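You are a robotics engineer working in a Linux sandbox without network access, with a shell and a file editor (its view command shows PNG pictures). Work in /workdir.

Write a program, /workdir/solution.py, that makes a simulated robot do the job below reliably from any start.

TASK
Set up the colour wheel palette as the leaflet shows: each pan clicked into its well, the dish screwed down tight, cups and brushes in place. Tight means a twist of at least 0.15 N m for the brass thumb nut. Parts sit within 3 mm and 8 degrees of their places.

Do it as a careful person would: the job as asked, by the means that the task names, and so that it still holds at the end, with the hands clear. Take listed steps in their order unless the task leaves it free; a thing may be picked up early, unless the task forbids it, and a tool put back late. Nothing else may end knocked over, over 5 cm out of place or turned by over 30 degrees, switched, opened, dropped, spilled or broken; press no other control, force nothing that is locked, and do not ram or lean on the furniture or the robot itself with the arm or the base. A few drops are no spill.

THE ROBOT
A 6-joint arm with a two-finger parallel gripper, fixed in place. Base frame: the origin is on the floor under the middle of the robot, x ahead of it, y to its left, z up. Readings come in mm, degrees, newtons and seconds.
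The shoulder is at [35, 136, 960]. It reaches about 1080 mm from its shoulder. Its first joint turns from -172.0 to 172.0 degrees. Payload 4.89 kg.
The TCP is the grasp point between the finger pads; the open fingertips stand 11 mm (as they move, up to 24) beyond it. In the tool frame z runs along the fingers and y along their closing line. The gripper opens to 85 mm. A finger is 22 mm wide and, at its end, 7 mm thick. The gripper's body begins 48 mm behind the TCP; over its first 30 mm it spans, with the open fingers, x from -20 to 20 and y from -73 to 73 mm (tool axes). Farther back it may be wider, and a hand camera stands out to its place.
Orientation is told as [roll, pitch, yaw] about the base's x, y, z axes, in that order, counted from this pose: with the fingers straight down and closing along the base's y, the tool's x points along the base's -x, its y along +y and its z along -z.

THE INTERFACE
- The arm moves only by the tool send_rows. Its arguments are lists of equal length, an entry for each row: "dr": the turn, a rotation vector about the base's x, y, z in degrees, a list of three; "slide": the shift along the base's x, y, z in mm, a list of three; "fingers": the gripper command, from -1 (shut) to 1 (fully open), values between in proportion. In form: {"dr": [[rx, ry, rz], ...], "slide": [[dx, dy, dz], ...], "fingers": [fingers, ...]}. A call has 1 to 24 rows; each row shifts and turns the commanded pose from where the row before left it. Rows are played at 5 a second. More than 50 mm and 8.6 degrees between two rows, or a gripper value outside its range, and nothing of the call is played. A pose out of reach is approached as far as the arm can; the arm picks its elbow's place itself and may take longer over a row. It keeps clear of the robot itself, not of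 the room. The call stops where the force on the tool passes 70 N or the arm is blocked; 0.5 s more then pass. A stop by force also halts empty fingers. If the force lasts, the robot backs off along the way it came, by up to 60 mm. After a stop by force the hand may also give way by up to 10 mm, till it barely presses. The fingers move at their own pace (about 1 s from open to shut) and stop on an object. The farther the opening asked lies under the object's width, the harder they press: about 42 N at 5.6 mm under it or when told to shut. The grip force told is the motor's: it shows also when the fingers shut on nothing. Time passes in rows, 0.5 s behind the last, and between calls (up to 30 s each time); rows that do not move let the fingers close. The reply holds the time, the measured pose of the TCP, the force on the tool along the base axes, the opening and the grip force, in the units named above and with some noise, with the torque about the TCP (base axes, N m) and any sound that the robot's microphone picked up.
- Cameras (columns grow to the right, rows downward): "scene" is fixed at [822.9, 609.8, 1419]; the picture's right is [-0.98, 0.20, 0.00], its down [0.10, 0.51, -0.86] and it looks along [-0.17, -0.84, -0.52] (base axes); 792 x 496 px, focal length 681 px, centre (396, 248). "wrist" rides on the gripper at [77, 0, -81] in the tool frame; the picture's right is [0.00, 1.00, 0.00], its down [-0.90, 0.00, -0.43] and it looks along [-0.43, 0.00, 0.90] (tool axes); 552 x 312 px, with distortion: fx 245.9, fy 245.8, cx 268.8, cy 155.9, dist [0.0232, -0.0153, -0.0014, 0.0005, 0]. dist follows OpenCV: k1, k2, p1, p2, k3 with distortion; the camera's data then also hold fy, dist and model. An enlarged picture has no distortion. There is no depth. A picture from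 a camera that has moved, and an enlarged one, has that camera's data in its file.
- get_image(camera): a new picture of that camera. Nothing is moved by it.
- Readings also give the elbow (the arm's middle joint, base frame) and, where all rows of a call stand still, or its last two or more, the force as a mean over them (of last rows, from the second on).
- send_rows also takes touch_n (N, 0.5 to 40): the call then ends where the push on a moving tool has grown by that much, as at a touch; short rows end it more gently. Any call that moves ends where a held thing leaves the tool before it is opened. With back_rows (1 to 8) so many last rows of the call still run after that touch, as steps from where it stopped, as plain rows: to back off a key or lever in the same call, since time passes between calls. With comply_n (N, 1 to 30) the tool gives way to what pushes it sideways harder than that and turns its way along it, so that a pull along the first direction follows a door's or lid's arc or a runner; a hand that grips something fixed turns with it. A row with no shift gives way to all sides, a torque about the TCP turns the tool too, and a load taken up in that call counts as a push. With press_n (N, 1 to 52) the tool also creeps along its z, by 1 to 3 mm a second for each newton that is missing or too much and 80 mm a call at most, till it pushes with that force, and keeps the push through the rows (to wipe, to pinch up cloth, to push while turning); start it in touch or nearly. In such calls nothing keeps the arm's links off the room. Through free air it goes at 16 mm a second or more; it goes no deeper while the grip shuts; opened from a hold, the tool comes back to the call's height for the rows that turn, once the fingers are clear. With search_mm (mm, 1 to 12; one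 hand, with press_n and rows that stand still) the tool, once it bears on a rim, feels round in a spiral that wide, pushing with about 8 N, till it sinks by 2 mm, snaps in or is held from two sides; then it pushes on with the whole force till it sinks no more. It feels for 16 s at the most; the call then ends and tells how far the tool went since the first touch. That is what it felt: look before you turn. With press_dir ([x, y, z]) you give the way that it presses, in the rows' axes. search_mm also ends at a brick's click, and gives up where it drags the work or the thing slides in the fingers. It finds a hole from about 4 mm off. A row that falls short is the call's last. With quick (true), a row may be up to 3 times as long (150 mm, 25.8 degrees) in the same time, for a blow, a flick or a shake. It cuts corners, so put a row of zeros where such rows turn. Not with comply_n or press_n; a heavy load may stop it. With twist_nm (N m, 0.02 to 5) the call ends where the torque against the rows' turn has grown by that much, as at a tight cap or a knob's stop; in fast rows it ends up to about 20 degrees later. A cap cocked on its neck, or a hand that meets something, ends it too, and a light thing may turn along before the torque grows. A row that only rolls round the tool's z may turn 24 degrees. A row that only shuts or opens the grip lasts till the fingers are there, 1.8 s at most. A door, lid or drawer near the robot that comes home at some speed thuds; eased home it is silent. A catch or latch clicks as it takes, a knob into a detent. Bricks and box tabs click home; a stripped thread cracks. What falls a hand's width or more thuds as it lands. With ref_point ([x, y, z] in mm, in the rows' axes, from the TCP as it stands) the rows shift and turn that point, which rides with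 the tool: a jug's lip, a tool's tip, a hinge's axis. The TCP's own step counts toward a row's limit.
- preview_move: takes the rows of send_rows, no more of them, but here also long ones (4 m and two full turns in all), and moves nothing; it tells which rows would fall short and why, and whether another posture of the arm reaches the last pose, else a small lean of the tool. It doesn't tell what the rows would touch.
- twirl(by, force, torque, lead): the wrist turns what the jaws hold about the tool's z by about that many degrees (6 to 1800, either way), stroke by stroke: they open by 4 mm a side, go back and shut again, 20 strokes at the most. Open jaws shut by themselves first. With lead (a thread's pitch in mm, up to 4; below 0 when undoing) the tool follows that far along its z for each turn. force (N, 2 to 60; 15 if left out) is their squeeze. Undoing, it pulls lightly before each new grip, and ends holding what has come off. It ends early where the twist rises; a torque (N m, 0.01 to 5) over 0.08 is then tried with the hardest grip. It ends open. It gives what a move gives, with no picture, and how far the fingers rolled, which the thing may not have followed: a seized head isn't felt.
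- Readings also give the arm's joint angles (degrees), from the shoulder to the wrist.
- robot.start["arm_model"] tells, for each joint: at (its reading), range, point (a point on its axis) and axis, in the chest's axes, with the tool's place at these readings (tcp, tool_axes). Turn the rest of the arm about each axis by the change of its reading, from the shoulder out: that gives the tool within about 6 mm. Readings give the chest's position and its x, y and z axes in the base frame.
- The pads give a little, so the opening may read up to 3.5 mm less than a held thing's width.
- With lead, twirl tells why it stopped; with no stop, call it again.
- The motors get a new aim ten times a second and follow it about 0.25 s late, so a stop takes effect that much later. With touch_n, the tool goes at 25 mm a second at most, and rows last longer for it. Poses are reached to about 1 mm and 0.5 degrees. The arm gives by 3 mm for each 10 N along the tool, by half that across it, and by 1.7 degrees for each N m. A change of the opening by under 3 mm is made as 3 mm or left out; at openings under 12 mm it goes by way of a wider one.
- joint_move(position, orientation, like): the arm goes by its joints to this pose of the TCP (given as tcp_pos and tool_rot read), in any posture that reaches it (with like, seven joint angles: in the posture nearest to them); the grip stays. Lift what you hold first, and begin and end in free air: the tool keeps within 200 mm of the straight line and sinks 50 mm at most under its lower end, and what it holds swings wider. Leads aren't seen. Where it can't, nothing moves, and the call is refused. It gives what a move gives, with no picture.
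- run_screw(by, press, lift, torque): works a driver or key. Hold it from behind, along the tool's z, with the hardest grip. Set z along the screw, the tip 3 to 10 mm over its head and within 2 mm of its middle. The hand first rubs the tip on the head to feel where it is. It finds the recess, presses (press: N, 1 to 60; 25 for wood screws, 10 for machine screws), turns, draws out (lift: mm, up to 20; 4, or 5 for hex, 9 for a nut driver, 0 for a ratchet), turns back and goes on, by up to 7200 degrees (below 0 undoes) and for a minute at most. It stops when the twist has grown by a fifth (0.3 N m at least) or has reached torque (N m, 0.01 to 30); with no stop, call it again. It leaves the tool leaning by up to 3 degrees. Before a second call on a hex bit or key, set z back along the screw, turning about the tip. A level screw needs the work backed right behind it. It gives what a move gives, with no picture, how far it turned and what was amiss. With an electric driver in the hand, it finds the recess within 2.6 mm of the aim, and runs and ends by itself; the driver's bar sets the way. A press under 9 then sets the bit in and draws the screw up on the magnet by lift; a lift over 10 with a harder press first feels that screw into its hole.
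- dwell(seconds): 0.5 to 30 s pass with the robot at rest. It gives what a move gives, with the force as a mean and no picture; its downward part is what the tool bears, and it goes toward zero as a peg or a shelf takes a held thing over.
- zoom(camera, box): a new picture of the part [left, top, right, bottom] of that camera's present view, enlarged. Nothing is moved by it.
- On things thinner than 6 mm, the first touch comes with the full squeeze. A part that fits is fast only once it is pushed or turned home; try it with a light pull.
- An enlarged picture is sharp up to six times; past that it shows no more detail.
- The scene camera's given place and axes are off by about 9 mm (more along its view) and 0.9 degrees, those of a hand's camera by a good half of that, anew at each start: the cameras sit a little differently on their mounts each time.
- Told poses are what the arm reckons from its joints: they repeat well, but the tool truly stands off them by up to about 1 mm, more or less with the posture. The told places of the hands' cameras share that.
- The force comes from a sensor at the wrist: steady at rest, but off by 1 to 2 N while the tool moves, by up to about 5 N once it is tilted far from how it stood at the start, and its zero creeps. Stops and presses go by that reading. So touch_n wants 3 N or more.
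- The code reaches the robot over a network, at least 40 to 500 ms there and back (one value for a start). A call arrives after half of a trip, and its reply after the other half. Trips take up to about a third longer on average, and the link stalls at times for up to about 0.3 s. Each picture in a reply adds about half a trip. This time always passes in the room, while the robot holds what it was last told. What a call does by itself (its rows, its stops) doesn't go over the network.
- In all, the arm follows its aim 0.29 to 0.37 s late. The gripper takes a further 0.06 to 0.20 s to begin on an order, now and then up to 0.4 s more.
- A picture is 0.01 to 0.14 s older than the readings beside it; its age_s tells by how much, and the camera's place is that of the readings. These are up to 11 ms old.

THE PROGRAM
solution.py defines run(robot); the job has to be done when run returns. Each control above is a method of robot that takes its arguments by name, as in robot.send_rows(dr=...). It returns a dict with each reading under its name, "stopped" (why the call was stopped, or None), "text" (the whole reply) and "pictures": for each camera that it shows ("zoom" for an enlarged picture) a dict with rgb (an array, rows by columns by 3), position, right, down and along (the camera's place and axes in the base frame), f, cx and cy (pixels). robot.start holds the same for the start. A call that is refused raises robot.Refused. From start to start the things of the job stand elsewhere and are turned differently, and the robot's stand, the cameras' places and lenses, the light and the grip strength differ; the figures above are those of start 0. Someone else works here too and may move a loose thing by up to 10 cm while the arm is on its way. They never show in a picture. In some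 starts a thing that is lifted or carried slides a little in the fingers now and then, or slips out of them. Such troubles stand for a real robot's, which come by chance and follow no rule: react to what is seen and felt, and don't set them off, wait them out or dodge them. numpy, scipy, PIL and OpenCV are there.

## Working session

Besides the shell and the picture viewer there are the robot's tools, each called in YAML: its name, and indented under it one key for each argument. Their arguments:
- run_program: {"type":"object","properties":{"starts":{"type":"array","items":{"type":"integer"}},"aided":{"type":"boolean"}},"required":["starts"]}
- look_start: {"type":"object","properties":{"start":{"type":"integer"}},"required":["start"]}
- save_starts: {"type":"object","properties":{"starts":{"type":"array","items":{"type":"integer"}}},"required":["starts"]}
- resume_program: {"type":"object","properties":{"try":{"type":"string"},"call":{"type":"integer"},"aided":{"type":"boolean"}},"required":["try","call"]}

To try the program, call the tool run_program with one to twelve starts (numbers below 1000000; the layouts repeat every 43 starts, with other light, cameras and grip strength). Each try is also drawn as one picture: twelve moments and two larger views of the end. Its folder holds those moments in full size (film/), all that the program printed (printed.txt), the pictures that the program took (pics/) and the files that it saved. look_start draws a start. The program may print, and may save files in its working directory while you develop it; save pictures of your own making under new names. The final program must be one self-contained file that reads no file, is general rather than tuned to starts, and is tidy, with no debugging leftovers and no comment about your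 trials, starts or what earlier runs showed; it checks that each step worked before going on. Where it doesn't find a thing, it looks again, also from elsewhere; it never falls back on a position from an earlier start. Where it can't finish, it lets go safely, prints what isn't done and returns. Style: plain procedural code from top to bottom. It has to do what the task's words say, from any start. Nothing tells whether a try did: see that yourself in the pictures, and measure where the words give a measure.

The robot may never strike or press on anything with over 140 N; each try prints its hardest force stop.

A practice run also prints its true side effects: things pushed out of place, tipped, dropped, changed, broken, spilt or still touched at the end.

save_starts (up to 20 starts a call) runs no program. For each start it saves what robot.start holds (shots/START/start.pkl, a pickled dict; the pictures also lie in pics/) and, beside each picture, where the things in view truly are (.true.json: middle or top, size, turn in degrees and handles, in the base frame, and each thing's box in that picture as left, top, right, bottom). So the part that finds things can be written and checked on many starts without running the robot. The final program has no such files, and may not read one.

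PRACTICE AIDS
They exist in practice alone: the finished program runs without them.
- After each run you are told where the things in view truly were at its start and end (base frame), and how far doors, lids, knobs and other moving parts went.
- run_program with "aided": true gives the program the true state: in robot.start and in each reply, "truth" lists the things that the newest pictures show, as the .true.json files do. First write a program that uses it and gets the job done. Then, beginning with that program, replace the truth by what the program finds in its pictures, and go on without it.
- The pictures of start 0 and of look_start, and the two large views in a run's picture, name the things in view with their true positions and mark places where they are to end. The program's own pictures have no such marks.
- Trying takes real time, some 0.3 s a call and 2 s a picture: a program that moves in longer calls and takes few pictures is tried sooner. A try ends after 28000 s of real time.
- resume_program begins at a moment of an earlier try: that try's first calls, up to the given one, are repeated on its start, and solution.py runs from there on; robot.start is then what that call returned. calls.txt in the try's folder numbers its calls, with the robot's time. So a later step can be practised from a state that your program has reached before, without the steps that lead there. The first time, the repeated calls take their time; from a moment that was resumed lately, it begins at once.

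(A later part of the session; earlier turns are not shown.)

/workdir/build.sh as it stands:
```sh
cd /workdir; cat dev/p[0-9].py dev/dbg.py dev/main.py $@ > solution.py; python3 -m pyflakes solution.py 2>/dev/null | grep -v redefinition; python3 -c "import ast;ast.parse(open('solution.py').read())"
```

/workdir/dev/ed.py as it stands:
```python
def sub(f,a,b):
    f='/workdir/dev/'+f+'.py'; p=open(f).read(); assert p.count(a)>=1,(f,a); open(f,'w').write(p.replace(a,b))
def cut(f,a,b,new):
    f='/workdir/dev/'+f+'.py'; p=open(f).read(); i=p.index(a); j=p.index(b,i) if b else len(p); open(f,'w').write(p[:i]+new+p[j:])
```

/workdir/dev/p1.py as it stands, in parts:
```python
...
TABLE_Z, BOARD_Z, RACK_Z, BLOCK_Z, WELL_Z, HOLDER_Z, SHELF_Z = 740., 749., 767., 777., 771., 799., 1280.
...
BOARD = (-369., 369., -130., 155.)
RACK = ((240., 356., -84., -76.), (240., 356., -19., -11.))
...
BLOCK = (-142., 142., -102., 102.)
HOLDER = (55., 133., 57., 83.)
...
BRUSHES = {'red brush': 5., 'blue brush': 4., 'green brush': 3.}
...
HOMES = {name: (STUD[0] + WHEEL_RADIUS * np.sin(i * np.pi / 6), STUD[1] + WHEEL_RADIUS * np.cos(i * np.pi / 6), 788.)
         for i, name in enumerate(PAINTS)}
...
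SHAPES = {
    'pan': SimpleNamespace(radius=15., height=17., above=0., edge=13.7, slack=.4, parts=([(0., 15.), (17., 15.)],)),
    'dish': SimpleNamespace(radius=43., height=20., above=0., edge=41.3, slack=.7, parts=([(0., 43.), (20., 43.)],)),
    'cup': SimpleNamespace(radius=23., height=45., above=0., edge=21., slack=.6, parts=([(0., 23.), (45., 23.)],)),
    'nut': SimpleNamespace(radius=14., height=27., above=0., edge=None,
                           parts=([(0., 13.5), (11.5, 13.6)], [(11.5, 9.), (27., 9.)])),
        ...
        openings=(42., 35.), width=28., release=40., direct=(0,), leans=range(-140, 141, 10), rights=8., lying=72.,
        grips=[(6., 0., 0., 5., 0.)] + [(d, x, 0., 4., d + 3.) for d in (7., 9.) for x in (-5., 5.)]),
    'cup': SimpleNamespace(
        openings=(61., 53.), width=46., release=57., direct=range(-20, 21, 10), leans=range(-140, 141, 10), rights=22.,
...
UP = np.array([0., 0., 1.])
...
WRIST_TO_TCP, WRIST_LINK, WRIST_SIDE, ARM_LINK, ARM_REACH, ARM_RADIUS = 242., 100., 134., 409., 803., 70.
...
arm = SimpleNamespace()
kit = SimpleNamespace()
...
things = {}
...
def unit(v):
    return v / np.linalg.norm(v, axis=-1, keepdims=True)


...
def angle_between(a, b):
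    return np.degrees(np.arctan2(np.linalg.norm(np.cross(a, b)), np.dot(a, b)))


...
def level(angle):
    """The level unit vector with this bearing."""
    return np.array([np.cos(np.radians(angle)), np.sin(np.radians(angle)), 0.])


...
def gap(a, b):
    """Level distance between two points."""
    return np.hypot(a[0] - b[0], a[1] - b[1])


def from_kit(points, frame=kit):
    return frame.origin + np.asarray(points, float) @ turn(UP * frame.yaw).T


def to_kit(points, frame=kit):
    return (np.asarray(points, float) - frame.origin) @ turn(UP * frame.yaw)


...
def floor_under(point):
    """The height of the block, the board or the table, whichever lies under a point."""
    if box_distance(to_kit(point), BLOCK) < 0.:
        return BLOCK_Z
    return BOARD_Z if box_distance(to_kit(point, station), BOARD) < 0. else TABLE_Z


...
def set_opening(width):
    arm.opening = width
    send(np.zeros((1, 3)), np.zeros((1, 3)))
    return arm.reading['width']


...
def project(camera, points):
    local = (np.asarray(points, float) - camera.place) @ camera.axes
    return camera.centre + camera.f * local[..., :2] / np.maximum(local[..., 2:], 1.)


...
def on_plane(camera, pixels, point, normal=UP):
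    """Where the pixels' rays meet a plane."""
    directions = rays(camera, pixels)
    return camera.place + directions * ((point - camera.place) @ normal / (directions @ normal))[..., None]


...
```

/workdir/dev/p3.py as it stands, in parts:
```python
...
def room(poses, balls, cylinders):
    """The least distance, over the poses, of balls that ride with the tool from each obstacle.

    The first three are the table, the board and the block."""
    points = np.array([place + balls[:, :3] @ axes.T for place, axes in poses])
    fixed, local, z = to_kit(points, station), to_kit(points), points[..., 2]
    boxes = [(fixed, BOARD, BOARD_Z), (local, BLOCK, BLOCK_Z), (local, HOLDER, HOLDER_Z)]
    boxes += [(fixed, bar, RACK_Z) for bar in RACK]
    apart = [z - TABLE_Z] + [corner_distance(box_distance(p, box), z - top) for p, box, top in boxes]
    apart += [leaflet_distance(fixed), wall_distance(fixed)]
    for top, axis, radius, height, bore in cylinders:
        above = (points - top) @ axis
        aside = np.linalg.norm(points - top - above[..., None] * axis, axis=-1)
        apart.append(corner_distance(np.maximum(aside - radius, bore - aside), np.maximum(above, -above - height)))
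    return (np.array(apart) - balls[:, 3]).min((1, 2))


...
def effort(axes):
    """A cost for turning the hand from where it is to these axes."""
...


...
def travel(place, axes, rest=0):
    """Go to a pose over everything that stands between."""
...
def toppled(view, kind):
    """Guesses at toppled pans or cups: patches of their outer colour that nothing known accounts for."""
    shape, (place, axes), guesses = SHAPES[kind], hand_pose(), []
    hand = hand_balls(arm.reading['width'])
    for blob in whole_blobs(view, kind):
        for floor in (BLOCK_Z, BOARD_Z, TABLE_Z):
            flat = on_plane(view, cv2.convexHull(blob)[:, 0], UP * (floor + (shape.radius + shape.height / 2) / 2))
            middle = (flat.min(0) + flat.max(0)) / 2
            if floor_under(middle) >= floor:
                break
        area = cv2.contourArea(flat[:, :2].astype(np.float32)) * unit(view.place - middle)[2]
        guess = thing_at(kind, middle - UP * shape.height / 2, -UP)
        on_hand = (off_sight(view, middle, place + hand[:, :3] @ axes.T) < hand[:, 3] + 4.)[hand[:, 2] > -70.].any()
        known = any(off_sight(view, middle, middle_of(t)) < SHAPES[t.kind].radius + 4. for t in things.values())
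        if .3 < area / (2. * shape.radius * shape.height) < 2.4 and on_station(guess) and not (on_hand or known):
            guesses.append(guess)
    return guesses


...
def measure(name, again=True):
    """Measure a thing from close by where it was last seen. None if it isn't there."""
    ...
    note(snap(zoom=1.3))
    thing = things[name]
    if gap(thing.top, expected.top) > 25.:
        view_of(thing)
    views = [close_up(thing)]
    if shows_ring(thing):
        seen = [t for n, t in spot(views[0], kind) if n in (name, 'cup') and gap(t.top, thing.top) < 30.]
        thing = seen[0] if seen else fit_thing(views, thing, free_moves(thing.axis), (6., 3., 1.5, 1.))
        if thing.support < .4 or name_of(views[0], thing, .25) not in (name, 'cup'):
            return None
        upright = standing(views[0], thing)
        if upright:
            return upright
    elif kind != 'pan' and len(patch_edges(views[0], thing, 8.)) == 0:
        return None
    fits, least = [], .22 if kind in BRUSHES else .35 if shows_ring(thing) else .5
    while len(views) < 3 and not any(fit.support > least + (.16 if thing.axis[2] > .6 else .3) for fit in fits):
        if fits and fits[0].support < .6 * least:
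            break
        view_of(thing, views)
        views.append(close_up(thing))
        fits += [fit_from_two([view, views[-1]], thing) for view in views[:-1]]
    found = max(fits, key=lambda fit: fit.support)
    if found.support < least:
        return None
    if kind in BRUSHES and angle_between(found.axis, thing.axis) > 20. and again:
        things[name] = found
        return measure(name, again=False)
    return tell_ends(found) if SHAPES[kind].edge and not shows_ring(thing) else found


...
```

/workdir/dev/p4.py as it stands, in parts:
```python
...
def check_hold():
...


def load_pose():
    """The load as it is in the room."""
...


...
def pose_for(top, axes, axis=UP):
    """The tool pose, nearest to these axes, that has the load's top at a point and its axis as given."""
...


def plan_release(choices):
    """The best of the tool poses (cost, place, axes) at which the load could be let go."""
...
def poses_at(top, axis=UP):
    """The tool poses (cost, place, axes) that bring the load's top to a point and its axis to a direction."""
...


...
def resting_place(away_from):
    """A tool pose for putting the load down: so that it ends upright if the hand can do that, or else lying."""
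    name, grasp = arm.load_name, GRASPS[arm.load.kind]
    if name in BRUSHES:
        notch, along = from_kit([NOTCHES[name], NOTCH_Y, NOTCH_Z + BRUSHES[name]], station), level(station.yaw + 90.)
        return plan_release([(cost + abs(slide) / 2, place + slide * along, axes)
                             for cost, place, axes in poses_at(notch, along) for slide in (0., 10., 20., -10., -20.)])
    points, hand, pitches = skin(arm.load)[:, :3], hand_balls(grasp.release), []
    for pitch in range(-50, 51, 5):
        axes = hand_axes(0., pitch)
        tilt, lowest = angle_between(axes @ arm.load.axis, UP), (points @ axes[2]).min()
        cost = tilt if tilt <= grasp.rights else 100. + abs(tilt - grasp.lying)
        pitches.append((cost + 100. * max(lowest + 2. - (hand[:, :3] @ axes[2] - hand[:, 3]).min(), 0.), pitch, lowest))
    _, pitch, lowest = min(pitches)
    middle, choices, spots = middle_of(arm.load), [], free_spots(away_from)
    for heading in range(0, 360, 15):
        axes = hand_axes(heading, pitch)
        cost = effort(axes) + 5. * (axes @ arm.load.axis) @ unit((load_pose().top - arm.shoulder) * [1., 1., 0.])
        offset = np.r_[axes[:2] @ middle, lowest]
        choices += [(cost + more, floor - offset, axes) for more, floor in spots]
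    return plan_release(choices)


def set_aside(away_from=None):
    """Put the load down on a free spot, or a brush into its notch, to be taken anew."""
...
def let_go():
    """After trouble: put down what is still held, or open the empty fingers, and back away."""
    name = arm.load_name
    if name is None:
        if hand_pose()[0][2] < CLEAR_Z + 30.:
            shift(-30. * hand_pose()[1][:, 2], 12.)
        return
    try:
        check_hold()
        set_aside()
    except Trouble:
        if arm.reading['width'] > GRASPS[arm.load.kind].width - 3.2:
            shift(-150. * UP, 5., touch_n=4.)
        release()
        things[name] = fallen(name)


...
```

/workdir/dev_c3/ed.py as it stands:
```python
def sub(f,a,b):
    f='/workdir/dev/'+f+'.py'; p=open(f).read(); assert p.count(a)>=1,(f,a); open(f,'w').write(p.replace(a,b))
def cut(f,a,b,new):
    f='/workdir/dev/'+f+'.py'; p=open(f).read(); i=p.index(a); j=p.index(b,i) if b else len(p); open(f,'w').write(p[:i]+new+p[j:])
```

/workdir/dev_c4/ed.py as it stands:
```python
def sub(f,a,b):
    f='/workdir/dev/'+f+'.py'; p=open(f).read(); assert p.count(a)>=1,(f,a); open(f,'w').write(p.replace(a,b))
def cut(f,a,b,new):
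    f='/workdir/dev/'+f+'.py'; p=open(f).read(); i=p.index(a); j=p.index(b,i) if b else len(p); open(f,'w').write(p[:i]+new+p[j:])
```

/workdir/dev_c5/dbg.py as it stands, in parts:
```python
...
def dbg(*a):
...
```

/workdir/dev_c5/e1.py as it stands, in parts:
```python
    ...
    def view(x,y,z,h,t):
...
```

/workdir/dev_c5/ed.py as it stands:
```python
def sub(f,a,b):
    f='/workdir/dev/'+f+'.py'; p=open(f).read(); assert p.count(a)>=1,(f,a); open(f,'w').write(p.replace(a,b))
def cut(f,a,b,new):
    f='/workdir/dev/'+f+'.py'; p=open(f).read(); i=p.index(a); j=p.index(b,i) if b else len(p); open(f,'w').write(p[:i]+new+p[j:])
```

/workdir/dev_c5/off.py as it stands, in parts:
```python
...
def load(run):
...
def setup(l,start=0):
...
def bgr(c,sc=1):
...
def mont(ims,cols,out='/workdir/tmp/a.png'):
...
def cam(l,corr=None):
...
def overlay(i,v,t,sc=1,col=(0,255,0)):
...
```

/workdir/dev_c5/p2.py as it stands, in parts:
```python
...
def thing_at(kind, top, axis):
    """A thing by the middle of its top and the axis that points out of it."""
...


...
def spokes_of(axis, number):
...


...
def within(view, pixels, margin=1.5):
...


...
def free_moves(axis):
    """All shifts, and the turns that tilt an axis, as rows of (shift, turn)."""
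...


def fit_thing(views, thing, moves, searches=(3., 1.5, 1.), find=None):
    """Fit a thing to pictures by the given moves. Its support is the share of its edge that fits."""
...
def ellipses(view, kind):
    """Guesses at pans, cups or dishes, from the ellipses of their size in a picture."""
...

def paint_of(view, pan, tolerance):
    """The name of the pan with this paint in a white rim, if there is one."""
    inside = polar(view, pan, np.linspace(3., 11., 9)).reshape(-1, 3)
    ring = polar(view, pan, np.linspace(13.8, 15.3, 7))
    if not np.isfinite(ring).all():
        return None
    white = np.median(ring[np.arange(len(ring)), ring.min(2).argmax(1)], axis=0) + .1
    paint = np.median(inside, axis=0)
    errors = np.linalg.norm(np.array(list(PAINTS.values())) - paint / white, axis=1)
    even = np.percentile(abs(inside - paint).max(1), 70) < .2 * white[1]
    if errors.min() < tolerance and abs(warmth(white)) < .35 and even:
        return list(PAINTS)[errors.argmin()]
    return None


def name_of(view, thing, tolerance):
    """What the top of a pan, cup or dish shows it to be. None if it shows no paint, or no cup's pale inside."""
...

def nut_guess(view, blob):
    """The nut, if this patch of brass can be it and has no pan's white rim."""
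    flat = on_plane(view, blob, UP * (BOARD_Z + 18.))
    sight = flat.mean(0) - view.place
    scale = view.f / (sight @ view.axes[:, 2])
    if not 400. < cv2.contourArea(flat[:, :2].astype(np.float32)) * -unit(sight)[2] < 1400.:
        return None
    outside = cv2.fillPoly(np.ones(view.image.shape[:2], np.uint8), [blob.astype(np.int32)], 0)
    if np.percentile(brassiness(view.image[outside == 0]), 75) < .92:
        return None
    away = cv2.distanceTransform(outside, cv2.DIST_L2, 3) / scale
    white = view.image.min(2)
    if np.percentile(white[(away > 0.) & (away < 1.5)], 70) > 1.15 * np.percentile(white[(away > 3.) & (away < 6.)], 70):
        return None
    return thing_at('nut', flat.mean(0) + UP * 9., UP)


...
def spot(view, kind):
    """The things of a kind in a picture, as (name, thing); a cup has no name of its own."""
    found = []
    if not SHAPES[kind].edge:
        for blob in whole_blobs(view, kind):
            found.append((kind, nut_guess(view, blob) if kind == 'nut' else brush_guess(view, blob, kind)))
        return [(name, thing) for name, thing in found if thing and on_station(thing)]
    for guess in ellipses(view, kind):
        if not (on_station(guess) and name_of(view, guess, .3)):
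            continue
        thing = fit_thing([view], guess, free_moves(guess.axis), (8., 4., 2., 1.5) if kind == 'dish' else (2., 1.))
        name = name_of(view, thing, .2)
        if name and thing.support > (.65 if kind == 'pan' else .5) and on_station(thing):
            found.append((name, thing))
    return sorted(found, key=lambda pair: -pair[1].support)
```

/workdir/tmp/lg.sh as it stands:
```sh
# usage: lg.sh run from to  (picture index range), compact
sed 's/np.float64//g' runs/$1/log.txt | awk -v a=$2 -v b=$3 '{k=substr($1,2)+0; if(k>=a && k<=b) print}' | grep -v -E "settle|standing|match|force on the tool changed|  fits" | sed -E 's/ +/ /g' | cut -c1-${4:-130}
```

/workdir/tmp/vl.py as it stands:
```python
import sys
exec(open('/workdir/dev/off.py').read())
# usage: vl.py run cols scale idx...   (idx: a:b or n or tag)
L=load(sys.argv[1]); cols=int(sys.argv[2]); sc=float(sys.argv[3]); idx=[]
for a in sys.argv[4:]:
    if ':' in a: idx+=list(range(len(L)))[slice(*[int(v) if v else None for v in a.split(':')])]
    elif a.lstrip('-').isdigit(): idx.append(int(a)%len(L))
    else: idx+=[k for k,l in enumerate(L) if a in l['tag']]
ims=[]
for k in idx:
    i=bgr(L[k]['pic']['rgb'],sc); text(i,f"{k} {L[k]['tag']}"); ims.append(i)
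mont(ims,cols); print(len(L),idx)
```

View /workdir/tmp/a.png

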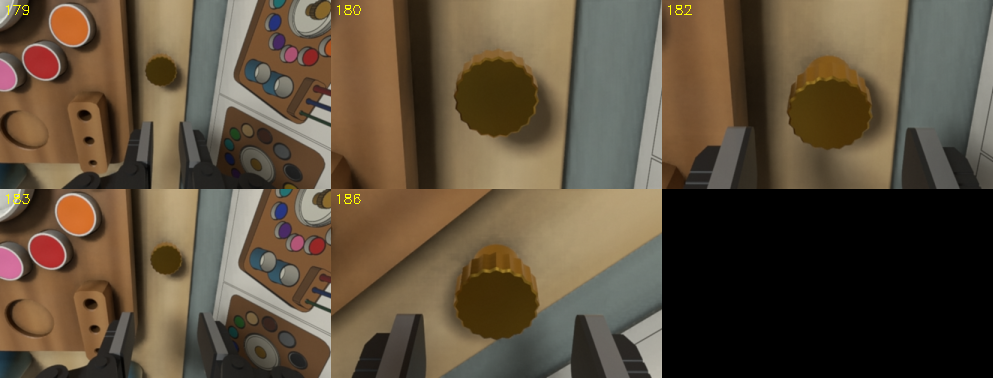

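```bash
cd /workdir && python3 - <<'E'
import sys; sys.path.insert(0,'dev')
from ed import *
sub('p3','''    The first three are the table, the board and the block."""''','''    The first three are the surfaces that things rest on: the table, the board and the block's top."""''')
sub('p3','''    boxes = [(fixed, BOARD, BOARD_Z), (local, BLOCK, BLOCK_Z), (local, HOLDER, HOLDER_Z)]
    boxes += [(fixed, bar, RACK_Z) for bar in RACK]''','''    boxes = [(fixed, BOARD, BOARD_Z), (local, BLOCK, BLOCK_Z), (local, BLOCK, BLOCK_Z - 10.), (local, HOLDER, HOLDER_Z)]
    boxes += [(fixed, bar, RACK_Z) for bar in RACK]''')
# a blob laid on whichever surface is under it
sub('p2','''def nut_guess(view, blob):
    """The nut, if this patch of brass can be it and has no pan's white rim."""
    flat = on_plane(view, blob, UP * (BOARD_Z + 18.))
''','''def laid_out(view, pixels, height):
    """The points that pixels show, if these are at a height over the highest surface that lies under them."""
    for floor in (BLOCK_Z, BOARD_Z, TABLE_Z):
        points = on_plane(view, pixels, UP * (floor + height))
        if floor_under((points.min(0) + points.max(0)) / 2) >= floor:
            break
    return points


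def nut_guess(view, blob):
    """The nut, if this patch of brass can be it and has no pan's white rim."""
    flat = laid_out(view, blob, 18.)
''')
cut('p3',"        for floor in (BLOCK_Z, BOARD_Z, TABLE_Z):","        area = cv2.contourArea(flat",'''        flat = laid_out(view, cv2.convexHull(blob)[:, 0], (shape.radius + shape.height / 2) / 2)
        middle = (flat.min(0) + flat.max(0)) / 2
''')
sub('p3','''    if kind in BRUSHES and angle_between(found.axis, thing.axis) > 20. and again:''','''    if again and not SHAPES[kind].edge and angle_between(found.axis, thing.axis) > 20.:''')
sub('p3','''        things[name] = found
        return measure(name, again=False)''','''        found.doubt, things[name] = 0., found
        return measure(name, again=False)''')
sub('p1','''        grips=[(6., 0., 0., 5., 0.)] + [(d, x, 0., 4., d + 3.) for d in (7., 9.) for x in (-5., 5.)]),''','''        grips=[(6., 0., 0., 5., 0.)] + [(d, x, 0., 4., d + 3.) for d in (7., 9.) for x in (-5., 5.)]
        + [(6., 0., 0., b, 60. - 10. * b) for b in (2., 0., -2., -4.)]),''')
E
cat > tmp/x5.py <<'E'

# staged test: nut dropped in and round the dish, several times
_MAXTR=14; _MAXT=1200
_pp = put_in_place
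_X=[3]
_bh = bring_home
def bring_home(name):
    if name=='nut':
        if not _X[0]: dbg('RECOVERED'); raise RuntimeError('debug abort')
        _X[0]-=1; rng=np.random.default_rng(); top=from_kit(HOMES[name])+rng.uniform(5,32)*level(rng.uniform(0,360))
        axes = plan_release(poses_at(top+30*UP))[1]
        travel(*pose_for(top+33*UP,axes)); dbg('DROP',name,to_kit(load_pose().top).round())
        set_opening(40.); set_opening(0.); check_hold()
    _bh(name)
_rg=range
def put_in_place(name):
    if name not in ('dish','nut'): return 'skip'
    r=_pp(name)
    if name=='nut' and name not in done and r!='the hand has no way to it': r=_pp(name)
    return r
_pr=print
def print(*a,**k):
    if 'skip' not in str(a) and 'that far' not in str(a): _pr(*a,**k)
E
sh build.sh tmp/x5.py
```

```text
(no output)
```

run_program:
  starts: [5,6,10,11]

```text
start 5: the program ran to its end; ended at 324 s after 228 calls; force stops 0; side effects: dish knob is still touched; picture: runs/026_start5/film.png
truly, at the start (base frame, mm): palette block middle [661.0, -322.0, 774.0], turned -135.0 degrees; mixing dish middle [513.0, -663.0, 759.0], turned -167.0 degrees; water cup middle [488.0, -403.0, 771.0], turned 47.0 degrees; water cup middle [573.0, -524.0, 771.0], turned 41.0 degrees; short red brush middle [400.0, -533.0, 767.0], turned -135.0 degrees; short blue brush middle [451.0, -477.0, 766.0], turned -135.0 degrees; short green brush middle [422.0, -502.0, 764.0], turned -135.0 degrees; round yellow pan middle [486.0, -187.0, 748.0], turned 122.0 degrees; round orange pan middle [890.0, -48.0, 757.0], turned -154.0 degrees; round red pan middle [987.0, -212.0, 757.0], turned 177.0 degrees; round pink pan middle [954.0, -269.0, 754.0], turned 121.0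 degrees; round purple pan middle [871.0, -262.0, 757.0], turned -135.0 degrees; round blue pan middle [861.0, -106.0, 757.0], turned 114.0 degrees; round teal pan middle [783.0, -174.0, 757.0], turned -135.0 degrees; round green pan middle [915.0, -130.0, 757.0], turned -135.0 degrees; round beige pan middle [756.0, -52.0, 757.0], turned 166.0 degrees
truly, at the end (base frame, mm): palette block middle [661.0, -322.0, 774.0], turned -135.0 degrees; mixing dish middle [689.0, -293.0, 787.0], turned -166.0 degrees; water cup middle [488.0, -403.0, 771.0], turned 47.0 degrees; short red brush middle [400.0, -533.0, 767.0], turned -135.0 degrees; short blue brush middle [451.0, -477.0, 766.0], turned -135.0 degrees; short green brush middle [422.0, -502.0, 764.0], turned -135.0 degrees; round yellow pan middle [486.0, -187.0, 748.0], turned 122.0 degrees; round orange pan middle [890.0, -48.0, 757.0], turned -154.0 degrees; round red pan middle [987.0, -212.0, 757.0], turned 177.0 degrees; round pink pan middle [954.0, -269.0, 754.0], turned 121.0 degrees; round purple pan middle [871.0, -262.0, 757.0], turned -135.0 degrees; round blue pan middle [861.0, -106.0, 757.0], turned 114.0 degrees; round teal pan middle [783.0, -174.0, 757.0], turned -135.0 degrees; round green pan middle [915.0, -130.0, 757.0], turned -135.0 degrees; round beige pan middle [756.0, -52.0, 757.0], turned 166.0 degrees; round brown pan middle [652.0, -51.0, 748.0], turned 135.0 degrees
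debug abort
real 288 pics 124
SUMMARY done 1 78 nut: lost x3

start 6: the program ran to its end; ended at 252 s after 202 calls; force stops 0; side effects: dish knob is still touched; picture: runs/026_start6/film.png
truly, at the start (base frame, mm): palette block middle [697.0, -428.0, 774.0], turned -135.0 degrees; mixing dish middle [554.0, -735.0, 759.0], turned -164.0 degrees; water cup middle [506.0, -513.0, 771.0], turned -135.0 degrees; water cup middle [589.0, -607.0, 771.0], turned -175.0 degrees; short red brush middle [435.0, -639.0, 767.0], turned -135.0 degrees; short blue brush middle [487.0, -583.0, 766.0], turned -135.0 degrees; short green brush middle [458.0, -608.0, 764.0], turned -135.0 degrees; round yellow pan middle [808.0, -202.0, 757.0], turned 79.0 degrees; round orange pan middle [885.0, -165.0, 757.0], turned -114.0 degrees; round red pan middle [974.0, -308.0, 757.0], turned 11.0 degrees; round pink pan middle [1069.0, -267.0, 754.0], turned 37.0 degrees; round purple pan middle [921.0, -345.0, 757.0], turned 138.0 degrees; round blue pan middle [621.0, -306.0, 754.0], turned 163.0 degrees; round teal pan middle [819.0, -280.0, 757.0], turned -135.0 degrees; round green pan middle [938.0, -204.0, 757.0], turned -10.0 degrees; round beige pan middle [626.0, -185.0, 748.0], turned -94.0 degrees
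truly, at the end (base frame, mm): palette block middle [696.0, -428.0, 774.0], turned -135.0 degrees; mixing dish middle [724.0, -400.0, 787.0], turned -166.0 degrees; water cup middle [506.0, -513.0, 771.0], turned -135.0 degrees; water cup middle [589.0, -607.0, 771.0], turned -175.0 degrees; short red brush middle [435.0, -639.0, 767.0], turned -135.0 degrees; short blue brush middle [487.0, -583.0, 766.0], turned -135.0 degrees; short green brush middle [458.0, -608.0, 764.0], turned -135.0 degrees; round yellow pan middle [808.0, -202.0, 757.0], turned 79.0 degrees; round orange pan middle [885.0, -165.0, 757.0], turned -114.0 degrees; round red pan middle [974.0, -308.0, 757.0], turned 11.0 degrees; round pink pan middle [1069.0, -267.0, 754.0], turned 37.0 degrees; round purple pan middle [921.0, -345.0, 757.0], turned 138.0 degrees; round blue pan middle [621.0, -306.0, 754.0], turned 163.0 degrees; round teal pan middle [819.0, -280.0, 757.0], turned -135.0 degrees; round green pan middle [938.0, -204.0, 757.0], turned -10.0 degrees; round beige pan middle [626.0, -185.0, 748.0], turned -94.0 degrees
debug abort
real 236 pics 117
SUMMARY done 1 71 dish: it has moved x3; 87 nut: lost x3

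start 10: the program ran to its end; ended at 1056 s after 633 calls; force stops 0; side effects: none; picture: runs/026_start10/film.png
truly, at the start (base frame, mm): palette block middle [645.0, 290.0, 774.0], turned -90.0 degrees; mixing dish middle [815.0, -63.0, 757.0], turned -51.0 degrees; water cup middle [570.0, 95.0, 771.0], turned -90.0 degrees; water cup middle [720.0, 103.0, 771.0], turned -139.0 degrees; short red brush middle [609.0, -44.0, 767.0], turned -90.0 degrees; short blue brush middle [606.0, 32.0, 766.0], turned -90.0 degrees; short green brush middle [603.0, -6.0, 764.0], turned -90.0 degrees; round yellow pan middle [393.0, 372.0, 748.0], turned -94.0 degrees; round orange pan middle [638.0, 658.0, 757.0], turned 39.0 degrees; round red pan middle [719.0, 666.0, 755.0], turned -27.0 degrees; round pink pan middle [787.0, 649.0, 757.0], turned -62.0 degrees; round purple pan middle [800.0, 185.0, 757.0], turned 54.0 degrees; round blue pan middle [678.0, 582.0, 757.0], turned -156.0 degrees; round teal pan middle [627.0, 481.0, 757.0], turned -90.0 degrees; round green pan middle [450.0, 521.0, 748.0], turned 101.0 degrees; round beige pan middle [537.0, 495.0, 757.0], turned 7.0 degrees
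truly, at the end (base frame, mm): palette block middle [645.0, 290.0, 774.0], turned -90.0 degrees; mixing dish middle [646.0, 330.0, 787.0], turned -50.0 degrees; water cup middle [570.0, 95.0, 771.0], turned -90.0 degrees; water cup middle [720.0, 103.0, 771.0], turned -139.0 degrees; short red brush middle [609.0, -44.0, 767.0], turned -90.0 degrees; short blue brush middle [606.0, 32.0, 766.0], turned -90.0 degrees; short green brush middle [603.0, -6.0, 764.0], turned -90.0 degrees; round yellow pan middle [393.0, 372.0, 748.0], turned -94.0 degrees; round orange pan middle [638.0, 658.0, 757.0], turned 39.0 degrees; round red pan middle [719.0, 666.0, 755.0], turned -27.0 degrees; round pink pan middle [787.0, 649.0, 757.0], turned -62.0 degrees; round purple pan middle [800.0, 185.0, 757.0], turned 54.0 degrees; round blue pan middle [678.0, 582.0, 757.0], turned -156.0 degrees; round teal pan middle [627.0, 481.0, 757.0], turned -90.0 degrees; round green pan middle [450.0, 521.0, 748.0], turned 101.0 degrees; round beige pan middle [537.0, 495.0, 757.0], turned 7.0 degrees
The nut is not in place: it did not stay in its place.
real 848 pics 288
SUMMARY done 1 78 nut: lost x3; 114 nut: the hand has no way to it

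start 11: the program ran to its end; ended at 268 s after 211 calls; force stops 0; side effects: dish knob is still touched; picture: runs/026_start11/film.png
truly, at the start (base frame, mm): palette block middle [645.0, 290.0, 774.0], turned -90.0 degrees; mixing dish middle [788.0, -87.0, 758.0], turned -114.0 degrees; water cup middle [570.0, 95.0, 771.0], turned -90.0 degrees; water cup middle [662.0, 88.0, 771.0], turned 28.0 degrees; short red brush middle [609.0, -44.0, 767.0], turned -90.0 degrees; short blue brush middle [606.0, 32.0, 766.0], turned -90.0 degrees; short green brush middle [603.0, -6.0, 764.0], turned -90.0 degrees; round yellow pan middle [463.0, 215.0, 748.0], turned -146.0 degrees; round orange pan middle [463.0, 495.0, 748.0], turned -108.0 degrees; round red pan middle [792.0, 657.0, 757.0], turned -109.0 degrees; round pink pan middle [776.0, 537.0, 757.0], turned -72.0 degrees; round purple pan middle [779.0, 421.0, 757.0], turned -24.0 degrees; round blue pan middle [566.0, 527.0, 757.0], turned 164.0 degrees; round teal pan middle [693.0, 471.0, 757.0], turned -134.0 degrees; round green pan middle [644.0, 640.0, 757.0], turned -100.0 degrees; round beige pan middle [666.0, 545.0, 757.0], turned -66.0 degrees
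truly, at the end (base frame, mm): palette block middle [645.0, 290.0, 774.0], turned -90.0 degrees; mixing dish middle [645.0, 330.0, 787.0], turned -114.0 degrees; water cup middle [570.0, 95.0, 771.0], turned -90.0 degrees; water cup middle [662.0, 88.0, 771.0], turned 28.0 degrees; short red brush middle [609.0, -44.0, 767.0], turned -90.0 degrees; short blue brush middle [606.0, 32.0, 766.0], turned -90.0 degrees; short green brush middle [603.0, -6.0, 764.0], turned -90.0 degrees; round yellow pan middle [463.0, 215.0, 748.0], turned -146.0 degrees; round orange pan middle [463.0, 495.0, 748.0], turned -108.0 degrees; round red pan middle [792.0, 657.0, 757.0], turned -109.0 degrees; round pink pan middle [776.0, 537.0, 757.0], turned -72.0 degrees; round purple pan middle [779.0, 421.0, 757.0], turned -24.0 degrees; round blue pan middle [566.0, 527.0, 757.0], turned 164.0 degrees; round teal pan middle [693.0, 471.0, 757.0], turned -134.0 degrees; round green pan middle [644.0, 640.0, 757.0], turned -100.0 degrees; round beige pan middle [666.0, 545.0, 757.0], turned -66.0 degrees
debug abort
real 261 pics 118
SUMMARY done 1 78 nut: lost x3
```

```bash
cd /workdir && sh tmp/lg.sh 026_start6 68 84 120 | head -30; echo; sh tmp/lg.sh 026_start10 78 300 110 | grep -v -E "two|still|block|weight|STOP|LOST" | head -70
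```

```text
[70 87] two [0.88, 0.88, 0.88]
[70 87] inspect dish [318. 114. 768.5] tilt 1 sup 0.88
[70 87] pick dish lean 0 tilt 1 at [325. 74. 783.] open 20.0 depth -15
[71 90] still [-1.6 0.9 -0.1] 0.0
[71 90] TROUBLE dish it has moved
[73 93] inspect dish [312.4 110.6 769. ] tilt 0 sup 0.64
[73 93] pick dish lean 0 tilt 0 at [309. 71. 784.] open 20.0 depth -15
[74 96] still [-1.7 1.2 -0.3] 0.18
[74 96] TROUBLE dish it has moved
[76 99] inspect dish [312.1 108.7 769. ] tilt 0 sup 0.66
[76 99] pick dish lean 0 tilt 0 at [289. 76. 784.] open 20.0 depth -15
[77 102] still [-0.8 2.9 -0.1] 0.19
[77 102] TROUBLE dish it has moved
[78 106] note dish [291. 101. 769.] 0.94 [312. 109. 769.]
[79 106] inspect dish [290.6 101.5 769. ] tilt 0 sup 0.93
[79 106] pick dish lean 0 tilt 0 at [268. 69. 784.] open 20.0 depth -15
[80 109] still [-0.1 0.4 -0. ] 0.69
[80 115] weight 0.7
[81 120] slide [-0. 0. -2.8] 0.6 0.44
[81 125] lower dish [ 0.2 -0.4 -0. ] False [-0.3, 0.7, 0.3]
[83 130] inspect dish [-39.5 -0.8 797. ] tilt 0 sup 0.91
[83 130] DONE dish 1.0

[78 122] DROP nut [-50. -0. 842.]
[78 125] TROUBLE nut it is not in the fingers
[84 140] inspect nut [-69.7 3.4 806.2] tilt 48 sup 0.88
[90 147] pick nut lean 0 tilt 48 at [-74. 4. 817.] open 35.0 depth -11
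[91 165] DROP nut [-27. -6. 843.]
[91 168] TROUBLE nut it is not in the fingers
[94 176] inspect nut [-25.9 -14.4 808.9] tilt 0 sup 0.94
[100 183] pick nut lean 0 tilt 0 at [-26. -14. 822.] open 42.0 depth -13
[101 196] DROP nut [-29. 29. 842.]
[101 199] TROUBLE nut it is not in the fingers
[102 204] note nut [-25. 7. 804.] 0.0 [-29. 29. 804.]
[108 219] inspect nut [-20. -2.3 793.5] tilt 97 sup 0.83
[114 228] TROUBLE nut the hand has no way to it
[118 245] inspect nut [-19.6 -3.2 795.6] tilt 91 sup 0.85
[118 245] pick nut lean -90 tilt 1 at [-21. 2. 823.] open 42.0 depth 6
[120 266] aside nut [ 100. -178. 781.] tilt 20
[127 294] inspect nut [ 103.8 -192.8 756. ] tilt 75 sup 0.88
[127 294] pick nut lean -60 tilt 15 at [ 104. -192. 772.] open 42.0 depth -3
[129 312] aside nut [ 103. -190. 774.] tilt 10
[135 334] inspect nut [ 103.7 -192.1 755.5] tilt 79 sup 0.8
[135 334] pick nut lean -60 tilt 19 at [ 104. -192. 772.] open 42.0 depth -3
[137 349] aside nut [ 103. -189. 774.] tilt 10
[144 376] inspect nut [ 104.4 -193. 756. ] tilt 75 sup 0.89
[144 376] pick nut lean -60 tilt 15 at [ 104. -192. 772.] open 42.0 depth -3
[146 395] aside nut [ 103. -190. 774.] tilt 10
[152 417] inspect nut [ 103.1 -191.7 755.6] tilt 78 sup 0.81
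[152 417] pick nut lean -60 tilt 18 at [ 103. -192. 772.] open 42.0 depth -3
[154 432] aside nut [ 103. -190. 774.] tilt 10
[161 460] inspect nut [ 104. -193. 756.] tilt 75 sup 0.86
[161 460] pick nut lean -60 tilt 15 at [ 104. -192. 772.] open 42.0 depth -3
[163 479] aside nut [ 103. -190. 774.] tilt 10
[170 506] inspect nut [ 104. -192.8 756. ] tilt 75 sup 0.89
[170 506] pick nut lean -60 tilt 15 at [ 104. -192. 772.] open 42.0 depth -3
[172 526] aside nut [ 103. -190. 774.] tilt 10
[179 554] inspect nut [ 103.4 -192.3 756. ] tilt 75 sup 0.87
[179 554] pick nut lean -60 tilt 15 at [ 103. -191. 773.] open 42.0 depth -3
[181 573] aside nut [ 103. -190. 774.] tilt 10
[188 600] inspect nut [ 104.1 -192.2 756. ] tilt 75 sup 0.88
[188 600] pick nut lean -60 tilt 15 at [ 104. -191. 772.] open 42.0 depth -3
[190 620] aside nut [ 103. -190. 774.] tilt 10
[197 648] inspect nut [ 104.3 -191.8 756. ] tilt 75 sup 0.89
[197 648] pick nut lean -60 tilt 15 at [ 104. -191. 772.] open 42.0 depth -3
[199 667] aside nut [ 103. -190. 774.] tilt 10
[206 694] inspect nut [ 103.9 -192.3 756. ] tilt 75 sup 0.9
[206 694] pick nut lean -60 tilt 15 at [ 104. -191. 772.] open 42.0 depth -3
[208 715] aside nut [ 103. -190. 773.] tilt 10
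[215 743] inspect nut [ 103.3 -193. 756. ] tilt 75 sup 0.89
[215 743] pick nut lean -60 tilt 15 at [ 103. -192. 773.] open 42.0 depth -3
[217 762] aside nut [ 103. -190. 774.] tilt 10
[223 784] inspect nut [ 103.8 -191.7 755.5] tilt 78 sup 0.81
[223 784] pick nut lean -60 tilt 18 at [ 104. -192. 772.] open 42.0 depth -3
[225 800] aside nut [ 103. -190. 774.] tilt 10
[232 827] inspect nut [ 103.2 -192. 756. ] tilt 75 sup 0.88
[232 827] pick nut lean -60 tilt 15 at [ 103. -191. 773.] open 42.0 depth -3
[234 847] aside nut [ 103. -190. 775.] tilt 10
[241 874] inspect nut [ 103.6 -192. 756. ] tilt 75 sup 0.89
[241 874] pick nut lean -60 tilt 15 at [ 103. -191. 773.] open 42.0 depth -3
[243 893] aside nut [ 103. -190. 774.] tilt 10
[250 921] inspect nut [ 103.5 -192. 756. ] tilt 75 sup 0.9
[250 921] pick nut lean -60 tilt 15 at [ 103. -191. 772.] open 42.0 depth -3
[252 940] aside nut [ 103. -190. 774.] tilt 10
[259 968] inspect nut [ 103.4 -193.2 756. ] tilt 75 sup 0.87
[259 968] pick nut lean -60 tilt 15 at [ 103. -192. 773.] open 42.0 depth -3
[261 988] aside nut [ 103. -190. 774.] tilt 10
[268 1016] inspect nut [ 103.1 -193. 756. ] tilt 75 sup 0.88
[268 1016] pick nut lean -60 tilt 15 at [ 103. -192. 773.] open 42.0 depth -3
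[270 1035] aside nut [ 103. -190. 774.] tilt 10
```

```bash
cd /workdir && python3 tmp/vl.py 026_start6 3 0.6 67:79
```

```text
117 [67, 68, 69, 70, 71, 72, 73, 74, 75, 76, 77, 78]
```

View /workdir/tmp/a.png

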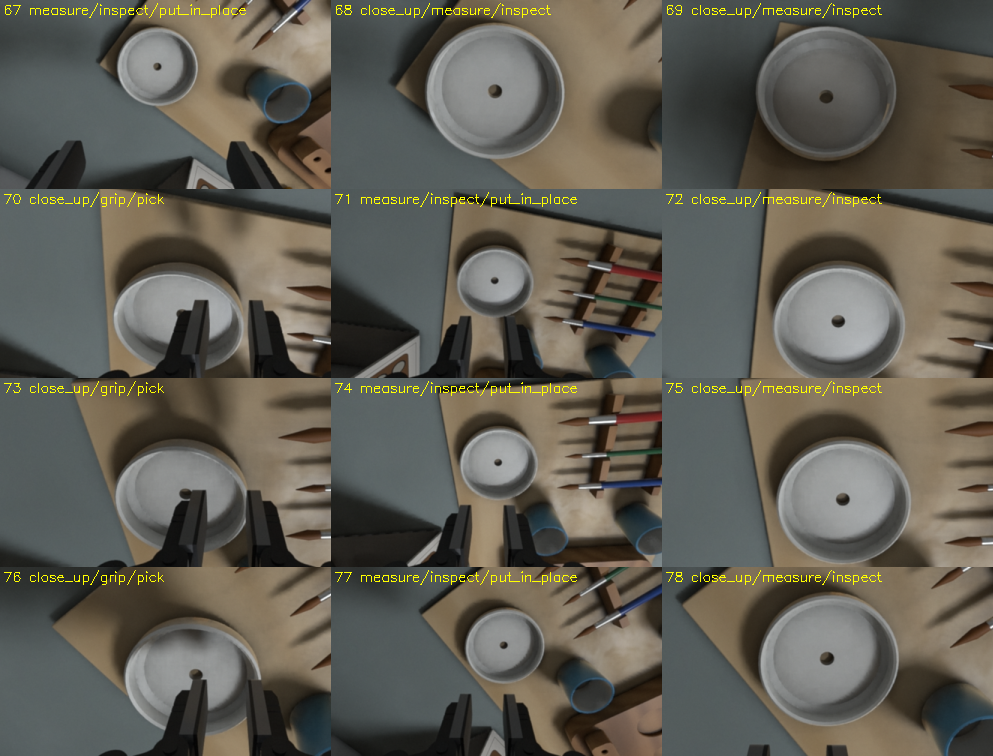

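```bash
cd /workdir && cat > tmp/t20.py <<'E'
exec(open('/workdir/dev/off.py').read())
L=load('026_start6'); ims=[]
for k in (67,68,71,72,74,75,77,78):
    l=L[k]; setup(l); vars(station).update(l['station']); v=cam(l)
    g=ellipses(v,'dish'); i=bgr(v,.6)
    print(k,'guesses',[to_kit(t.top).round() .tolist() for t in g])
    for t in g:
        f=fit_thing([v],t,free_moves(t.axis),(8.,4.,2.,1.5)); print('    ',to_kit(f.top).round(1),round(angle_between(f.axis,UP)),round(f.support,2)); overlay(i,v,f,.6)
    ims.append(i)
mont(ims,4)
E
python3 tmp/t20.py
```

```text
67 guesses [[322.0, 109.0, 779.0], [140.0, 137.0, 776.0], [152.0, 144.0, 780.0], [319.0, 290.0, 779.0]]
     [318.  113.9 769.2] 1 0.93
     [132.4 139.1 766.5] 6 0.15
     [333.8  79.7 993.9] 73 0.0
     [332.1  93.1 957.1] 30 0.0
68 guesses [[322.0, 109.0, 779.0]]
     [318.  114.  769.2] 1 0.9
71 guesses [[208.0, 244.0, 778.0]]
     [214.2 238.8 782.8] 10 0.0
72 guesses []
74 guesses []
75 guesses []
77 guesses [[297.0, 99.0, 779.0], [412.0, 162.0, 778.0]]
     [290.5 101.5 769. ] 1 0.94
     [411.6 162.2 777.6] 0 0.0
78 guesses [[297.0, 99.0, 779.0], [236.0, 60.0, 777.0]]
     [290.5 101.5 769.1] 1 0.92
     [328.   39.7 944.1] 54 0.0
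```

View /workdir/tmp/a.png

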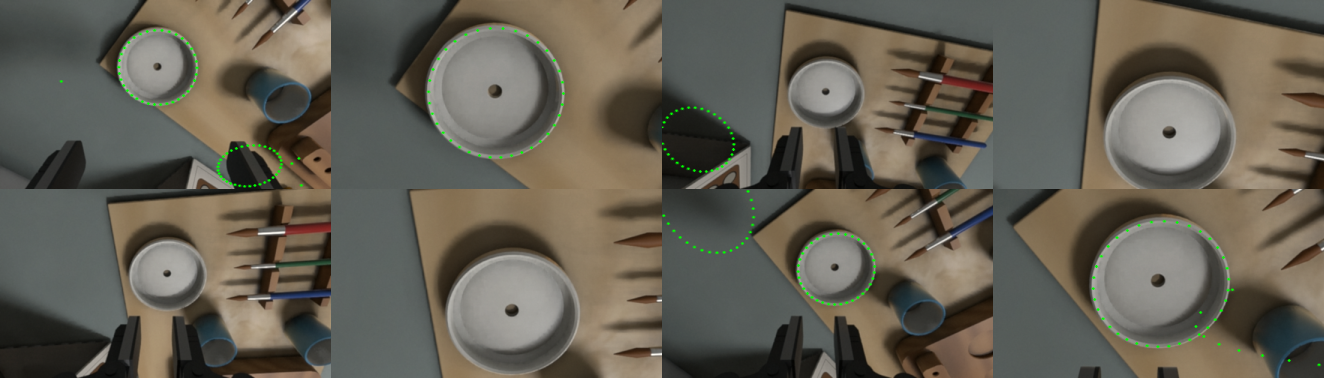

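```bash
cd /workdir && cat > tmp/t21.py <<'E'
exec(open('/workdir/dev/off.py').read())
import time,sys
from multiprocessing import Pool
def holes(view):
    white = cv2.GaussianBlur(np.minimum(view.image.min(2), 255.), (0, 0), .8).astype(np.uint8)
    dark = white < .62 * cv2.medianBlur(white, 2 * min(int(view.f / 14.), 125) + 1)
    out=[]
    for contour in cv2.findContours(dark.astype(np.uint8), cv2.RETR_LIST, cv2.CHAIN_APPROX_NONE)[0]:
        if len(contour)<10: continue
        flat = on_plane(view, contour[:, 0], UP * (BOARD_Z + 4.))
        radii = np.linalg.norm(flat - flat.mean(0), axis=1)
        if 2.5 < radii.mean() < 6. and radii.std() < .2 * radii.mean():
            out.append(thing_at('dish', flat.mean(0) + 16. * UP, UP))
    return out
def work(run):
    L=load(run); T=None
    for l in L:
        d=l['things'].get('dish')
        if d is not None and d.doubt==0 and gap(d.top,from_kit([-40,0,0],SimpleNamespace(origin=l['kit'][0],yaw=l['kit'][1])))>50: T=d; break
    n=a=b=c=g=0; ta=tb=0
    corr=L[60]['corr']
    for l in L:
        if l['load'] is not None and l['load'].kind=='dish': break
        if not l['station']: continue
        setup(l); vars(station).update(L[60]['station']); kit.origin,kit.yaw=L[60]['kit']; v=cam(l,corr)
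        if 'grip' in l['tag'] or not within(v,project(v,T.top+43*spokes_of(UP,12))).all(): continue
        def ok(gs):
            for t in gs:
                if gap(t.top,T.top)>30: continue
                f=fit_thing([v],t,free_moves(t.axis),(8.,4.,2.,1.5))
                if f.support>.5 and np.linalg.norm(f.top-T.top)<8: return 1
            return 0
        t0=time.time(); ge=ellipses(v,'dish'); t1=time.time(); gh=holes(v); t2=time.time()
        x,y=ok(ge),ok(gh); n+=1; a+=x; b+=y; c+=x or y; g+=len(gh); ta+=t1-t0; tb+=t2-t1
    return run,n,a,b,c,g,round(ta/n,3),round(tb/n,3)
runs=[r.split('/')[-1] for r in sorted(glob.glob('/workdir/runs/02[15]_*'))]
with Pool(4) as p: R=p.map(work,runs)
for r in R: print(r)
print(np.sum([r[1:6] for r in R],0))
E
python3 tmp/t21.py
```

```text
('021_start1', 7, 2, 5, 5, 8, 0.079, 0.03)
('021_start14', 4, 3, 4, 4, 8, 0.103, 0.032)
('021_start15', 7, 7, 7, 7, 11, 0.078, 0.026)
('021_start19', 6, 3, 3, 4, 5, 0.087, 0.026)
('021_start2', 4, 4, 4, 4, 6, 0.082, 0.027)
('021_start25', 7, 7, 6, 7, 12, 0.059, 0.022)
('021_start27', 6, 2, 5, 5, 8, 0.099, 0.03)
('021_start4', 7, 6, 6, 7, 12, 0.075, 0.025)
('025_start0', 4, 4, 4, 4, 6, 0.068, 0.022)
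('025_start10', 7, 4, 5, 5, 14, 0.049, 0.015)
('025_start11', 5, 4, 4, 5, 7, 0.056, 0.025)
('025_start13', 5, 5, 5, 5, 7, 0.075, 0.023)
('025_start16', 5, 4, 5, 5, 7, 0.064, 0.018)
('025_start17', 7, 7, 6, 7, 9, 0.088, 0.026)
('025_start5', 5, 5, 5, 5, 7, 0.073, 0.027)
('025_start6', 7, 7, 6, 7, 15, 0.051, 0.019)
('025_start8', 6, 6, 6, 6, 8, 0.041, 0.014)
[ 99  80  86  92 150]
```

```bash
cd /workdir && python3 - <<'E'
import sys; sys.path.insert(0,'dev')
from ed import *
sub('p2','''def paint_of(view, pan, tolerance):''','''def holes(view):
    """Guesses at the dish, from the dark round spots that can be the hole in its floor."""
    white = cv2.GaussianBlur(np.minimum(view.image.min(2), 255.), (0, 0), .8).astype(np.uint8)
    dark = white < .62 * cv2.medianBlur(white, 2 * min(int(view.f / 14.), 125) + 1)
    guesses = []
    for contour in cv2.findContours(dark.astype(np.uint8), cv2.RETR_LIST, cv2.CHAIN_APPROX_NONE)[0]:
        flat = on_plane(view, contour[:, 0], UP * (BOARD_Z + 4.))
        radii = np.linalg.norm(flat - flat.mean(0), axis=1)
        if len(contour) > 10 and 2.5 < radii.mean() < 6. and radii.std() < .2 * radii.mean():
            guesses.append(thing_at('dish', flat.mean(0) + UP * (SHAPES['dish'].height - 4.), UP))
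    return guesses


def paint_of(view, pan, tolerance):''')
sub('p2','''    for guess in ellipses(view, kind):''','''    for guess in ellipses(view, kind) + (holes(view) if kind == 'dish' else []):''')
sub('p4','''        cost = effort(axes) + 5. * (axes @ arm.load.axis) @ unit((load_pose().top - arm.shoulder) * [1., 1., 0.])
        offset = np.r_[axes[:2] @ middle, lowest]
        choices += [(cost + more, floor - offset, axes) for more, floor in spots]
''','''        cost, offset = effort(axes), np.r_[axes[:2] @ middle, lowest]
        next_wrist = WRIST_TO_TCP * unit(axes @ arm.load.axis + UP)
        choices += [(cost + more + max(abs(gap(floor + next_wrist, arm.shoulder) - 520.) - 100., 0.) / 15.,
                     floor - offset, axes) for more, floor in spots]
''')
sub('p4','''                set_aside()
                tried.clear()''','''                set_aside(thing.top if thing.axis[2] < .5 else None)
                tried.clear()''')
E
cat > tmp/t22.py <<'E'
exec(open('/workdir/dev/off.py').read())
from multiprocessing import Pool
def work(run):
    L=load(run); T=None
    for l in L:
        d=l['things'].get('dish')
        if d is not None and d.doubt==0 and gap(d.top,from_kit([-40,0,0],SimpleNamespace(origin=l['kit'][0],yaw=l['kit'][1])))>50: T=d; break
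    corr=L[60]['corr']; good=[]; bad=[]
    for k,l in enumerate(L):
        if l['load'] is not None and l['load'].kind=='dish': break
        if not l['station'] or 'close_up' in l['tag']: continue
        setup(l); vars(station).update(L[60]['station']); kit.origin,kit.yaw=L[60]['kit']; v=cam(l,corr)
        for n,t in spot(v,'dish'):
            (good if gap(t.top,T.top)<12 else bad).append((k,round(t.support,2),to_kit(t.top).round().tolist()))
    return run,[g[1] for g in good],bad
runs=[r.split('/')[-1] for r in sorted(glob.glob('/workdir/runs/02[15]_*'))]
with Pool(4) as p:
    for r in p.map(work,runs): print(r[0],min(r[1]),len(r[1]),r[2])
E
python3 tmp/t22.py
```

```text
021_start1 0.8 6 [(38, np.float64(0.55), [378.0, 103.0, 766.0]), (40, np.float64(0.53), [375.0, 94.0, 775.0])]
021_start14 0.61 7 []
021_start15 0.54 11 []
021_start19 0.57 6 []
021_start2 0.55 8 []
021_start25 0.53 10 []
021_start27 0.53 7 []
021_start4 0.59 10 []
025_start0 0.51 9 []
025_start10 0.62 7 [(157, np.float64(0.92), [317.0, 101.0, 770.0]), (157, np.float64(0.92), [317.0, 101.0, 770.0]), (161, np.float64(0.93), [317.0, 101.0, 769.0]), (161, np.float64(0.93), [317.0, 101.0, 769.0]), (162, np.float64(0.92), [318.0, 100.0, 770.0]), (162, np.float64(0.92), [318.0, 100.0, 770.0])]
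025_start11 0.6 7 []
025_start13 0.56 8 []
025_start16 0.56 10 []
025_start17 0.56 10 []
025_start5 0.61 8 []
025_start6 0.63 10 []
025_start8 0.52 10 []
```

```bash
cd /workdir && grep -h "inspect dish" runs/0{17,18,19,2}*/log.txt | awk '{print $NF}' | sort -n | head -14 | tr '\n' ' '; echo; grep -h "inspect dish" runs/0{17,18,19,2}*/log.txt | wc -l; python3 - <<'E'
import sys; sys.path.insert(0,'/workdir/dev')
from ed import *
sub('p3','''        if thing.support < .4 or name_of(''','''        if thing.support < (.7 if kind == 'dish' else .4) or name_of(''')
E
sed -i 's/^_X=\[3\]/_X=[3]/' tmp/x5.py; sh build.sh tmp/x5.py
```

```text
0.64 0.66 0.71 0.75 0.76 0.77 0.77 0.78 0.78 0.8 0.8 0.81 0.81 0.81 
76
```

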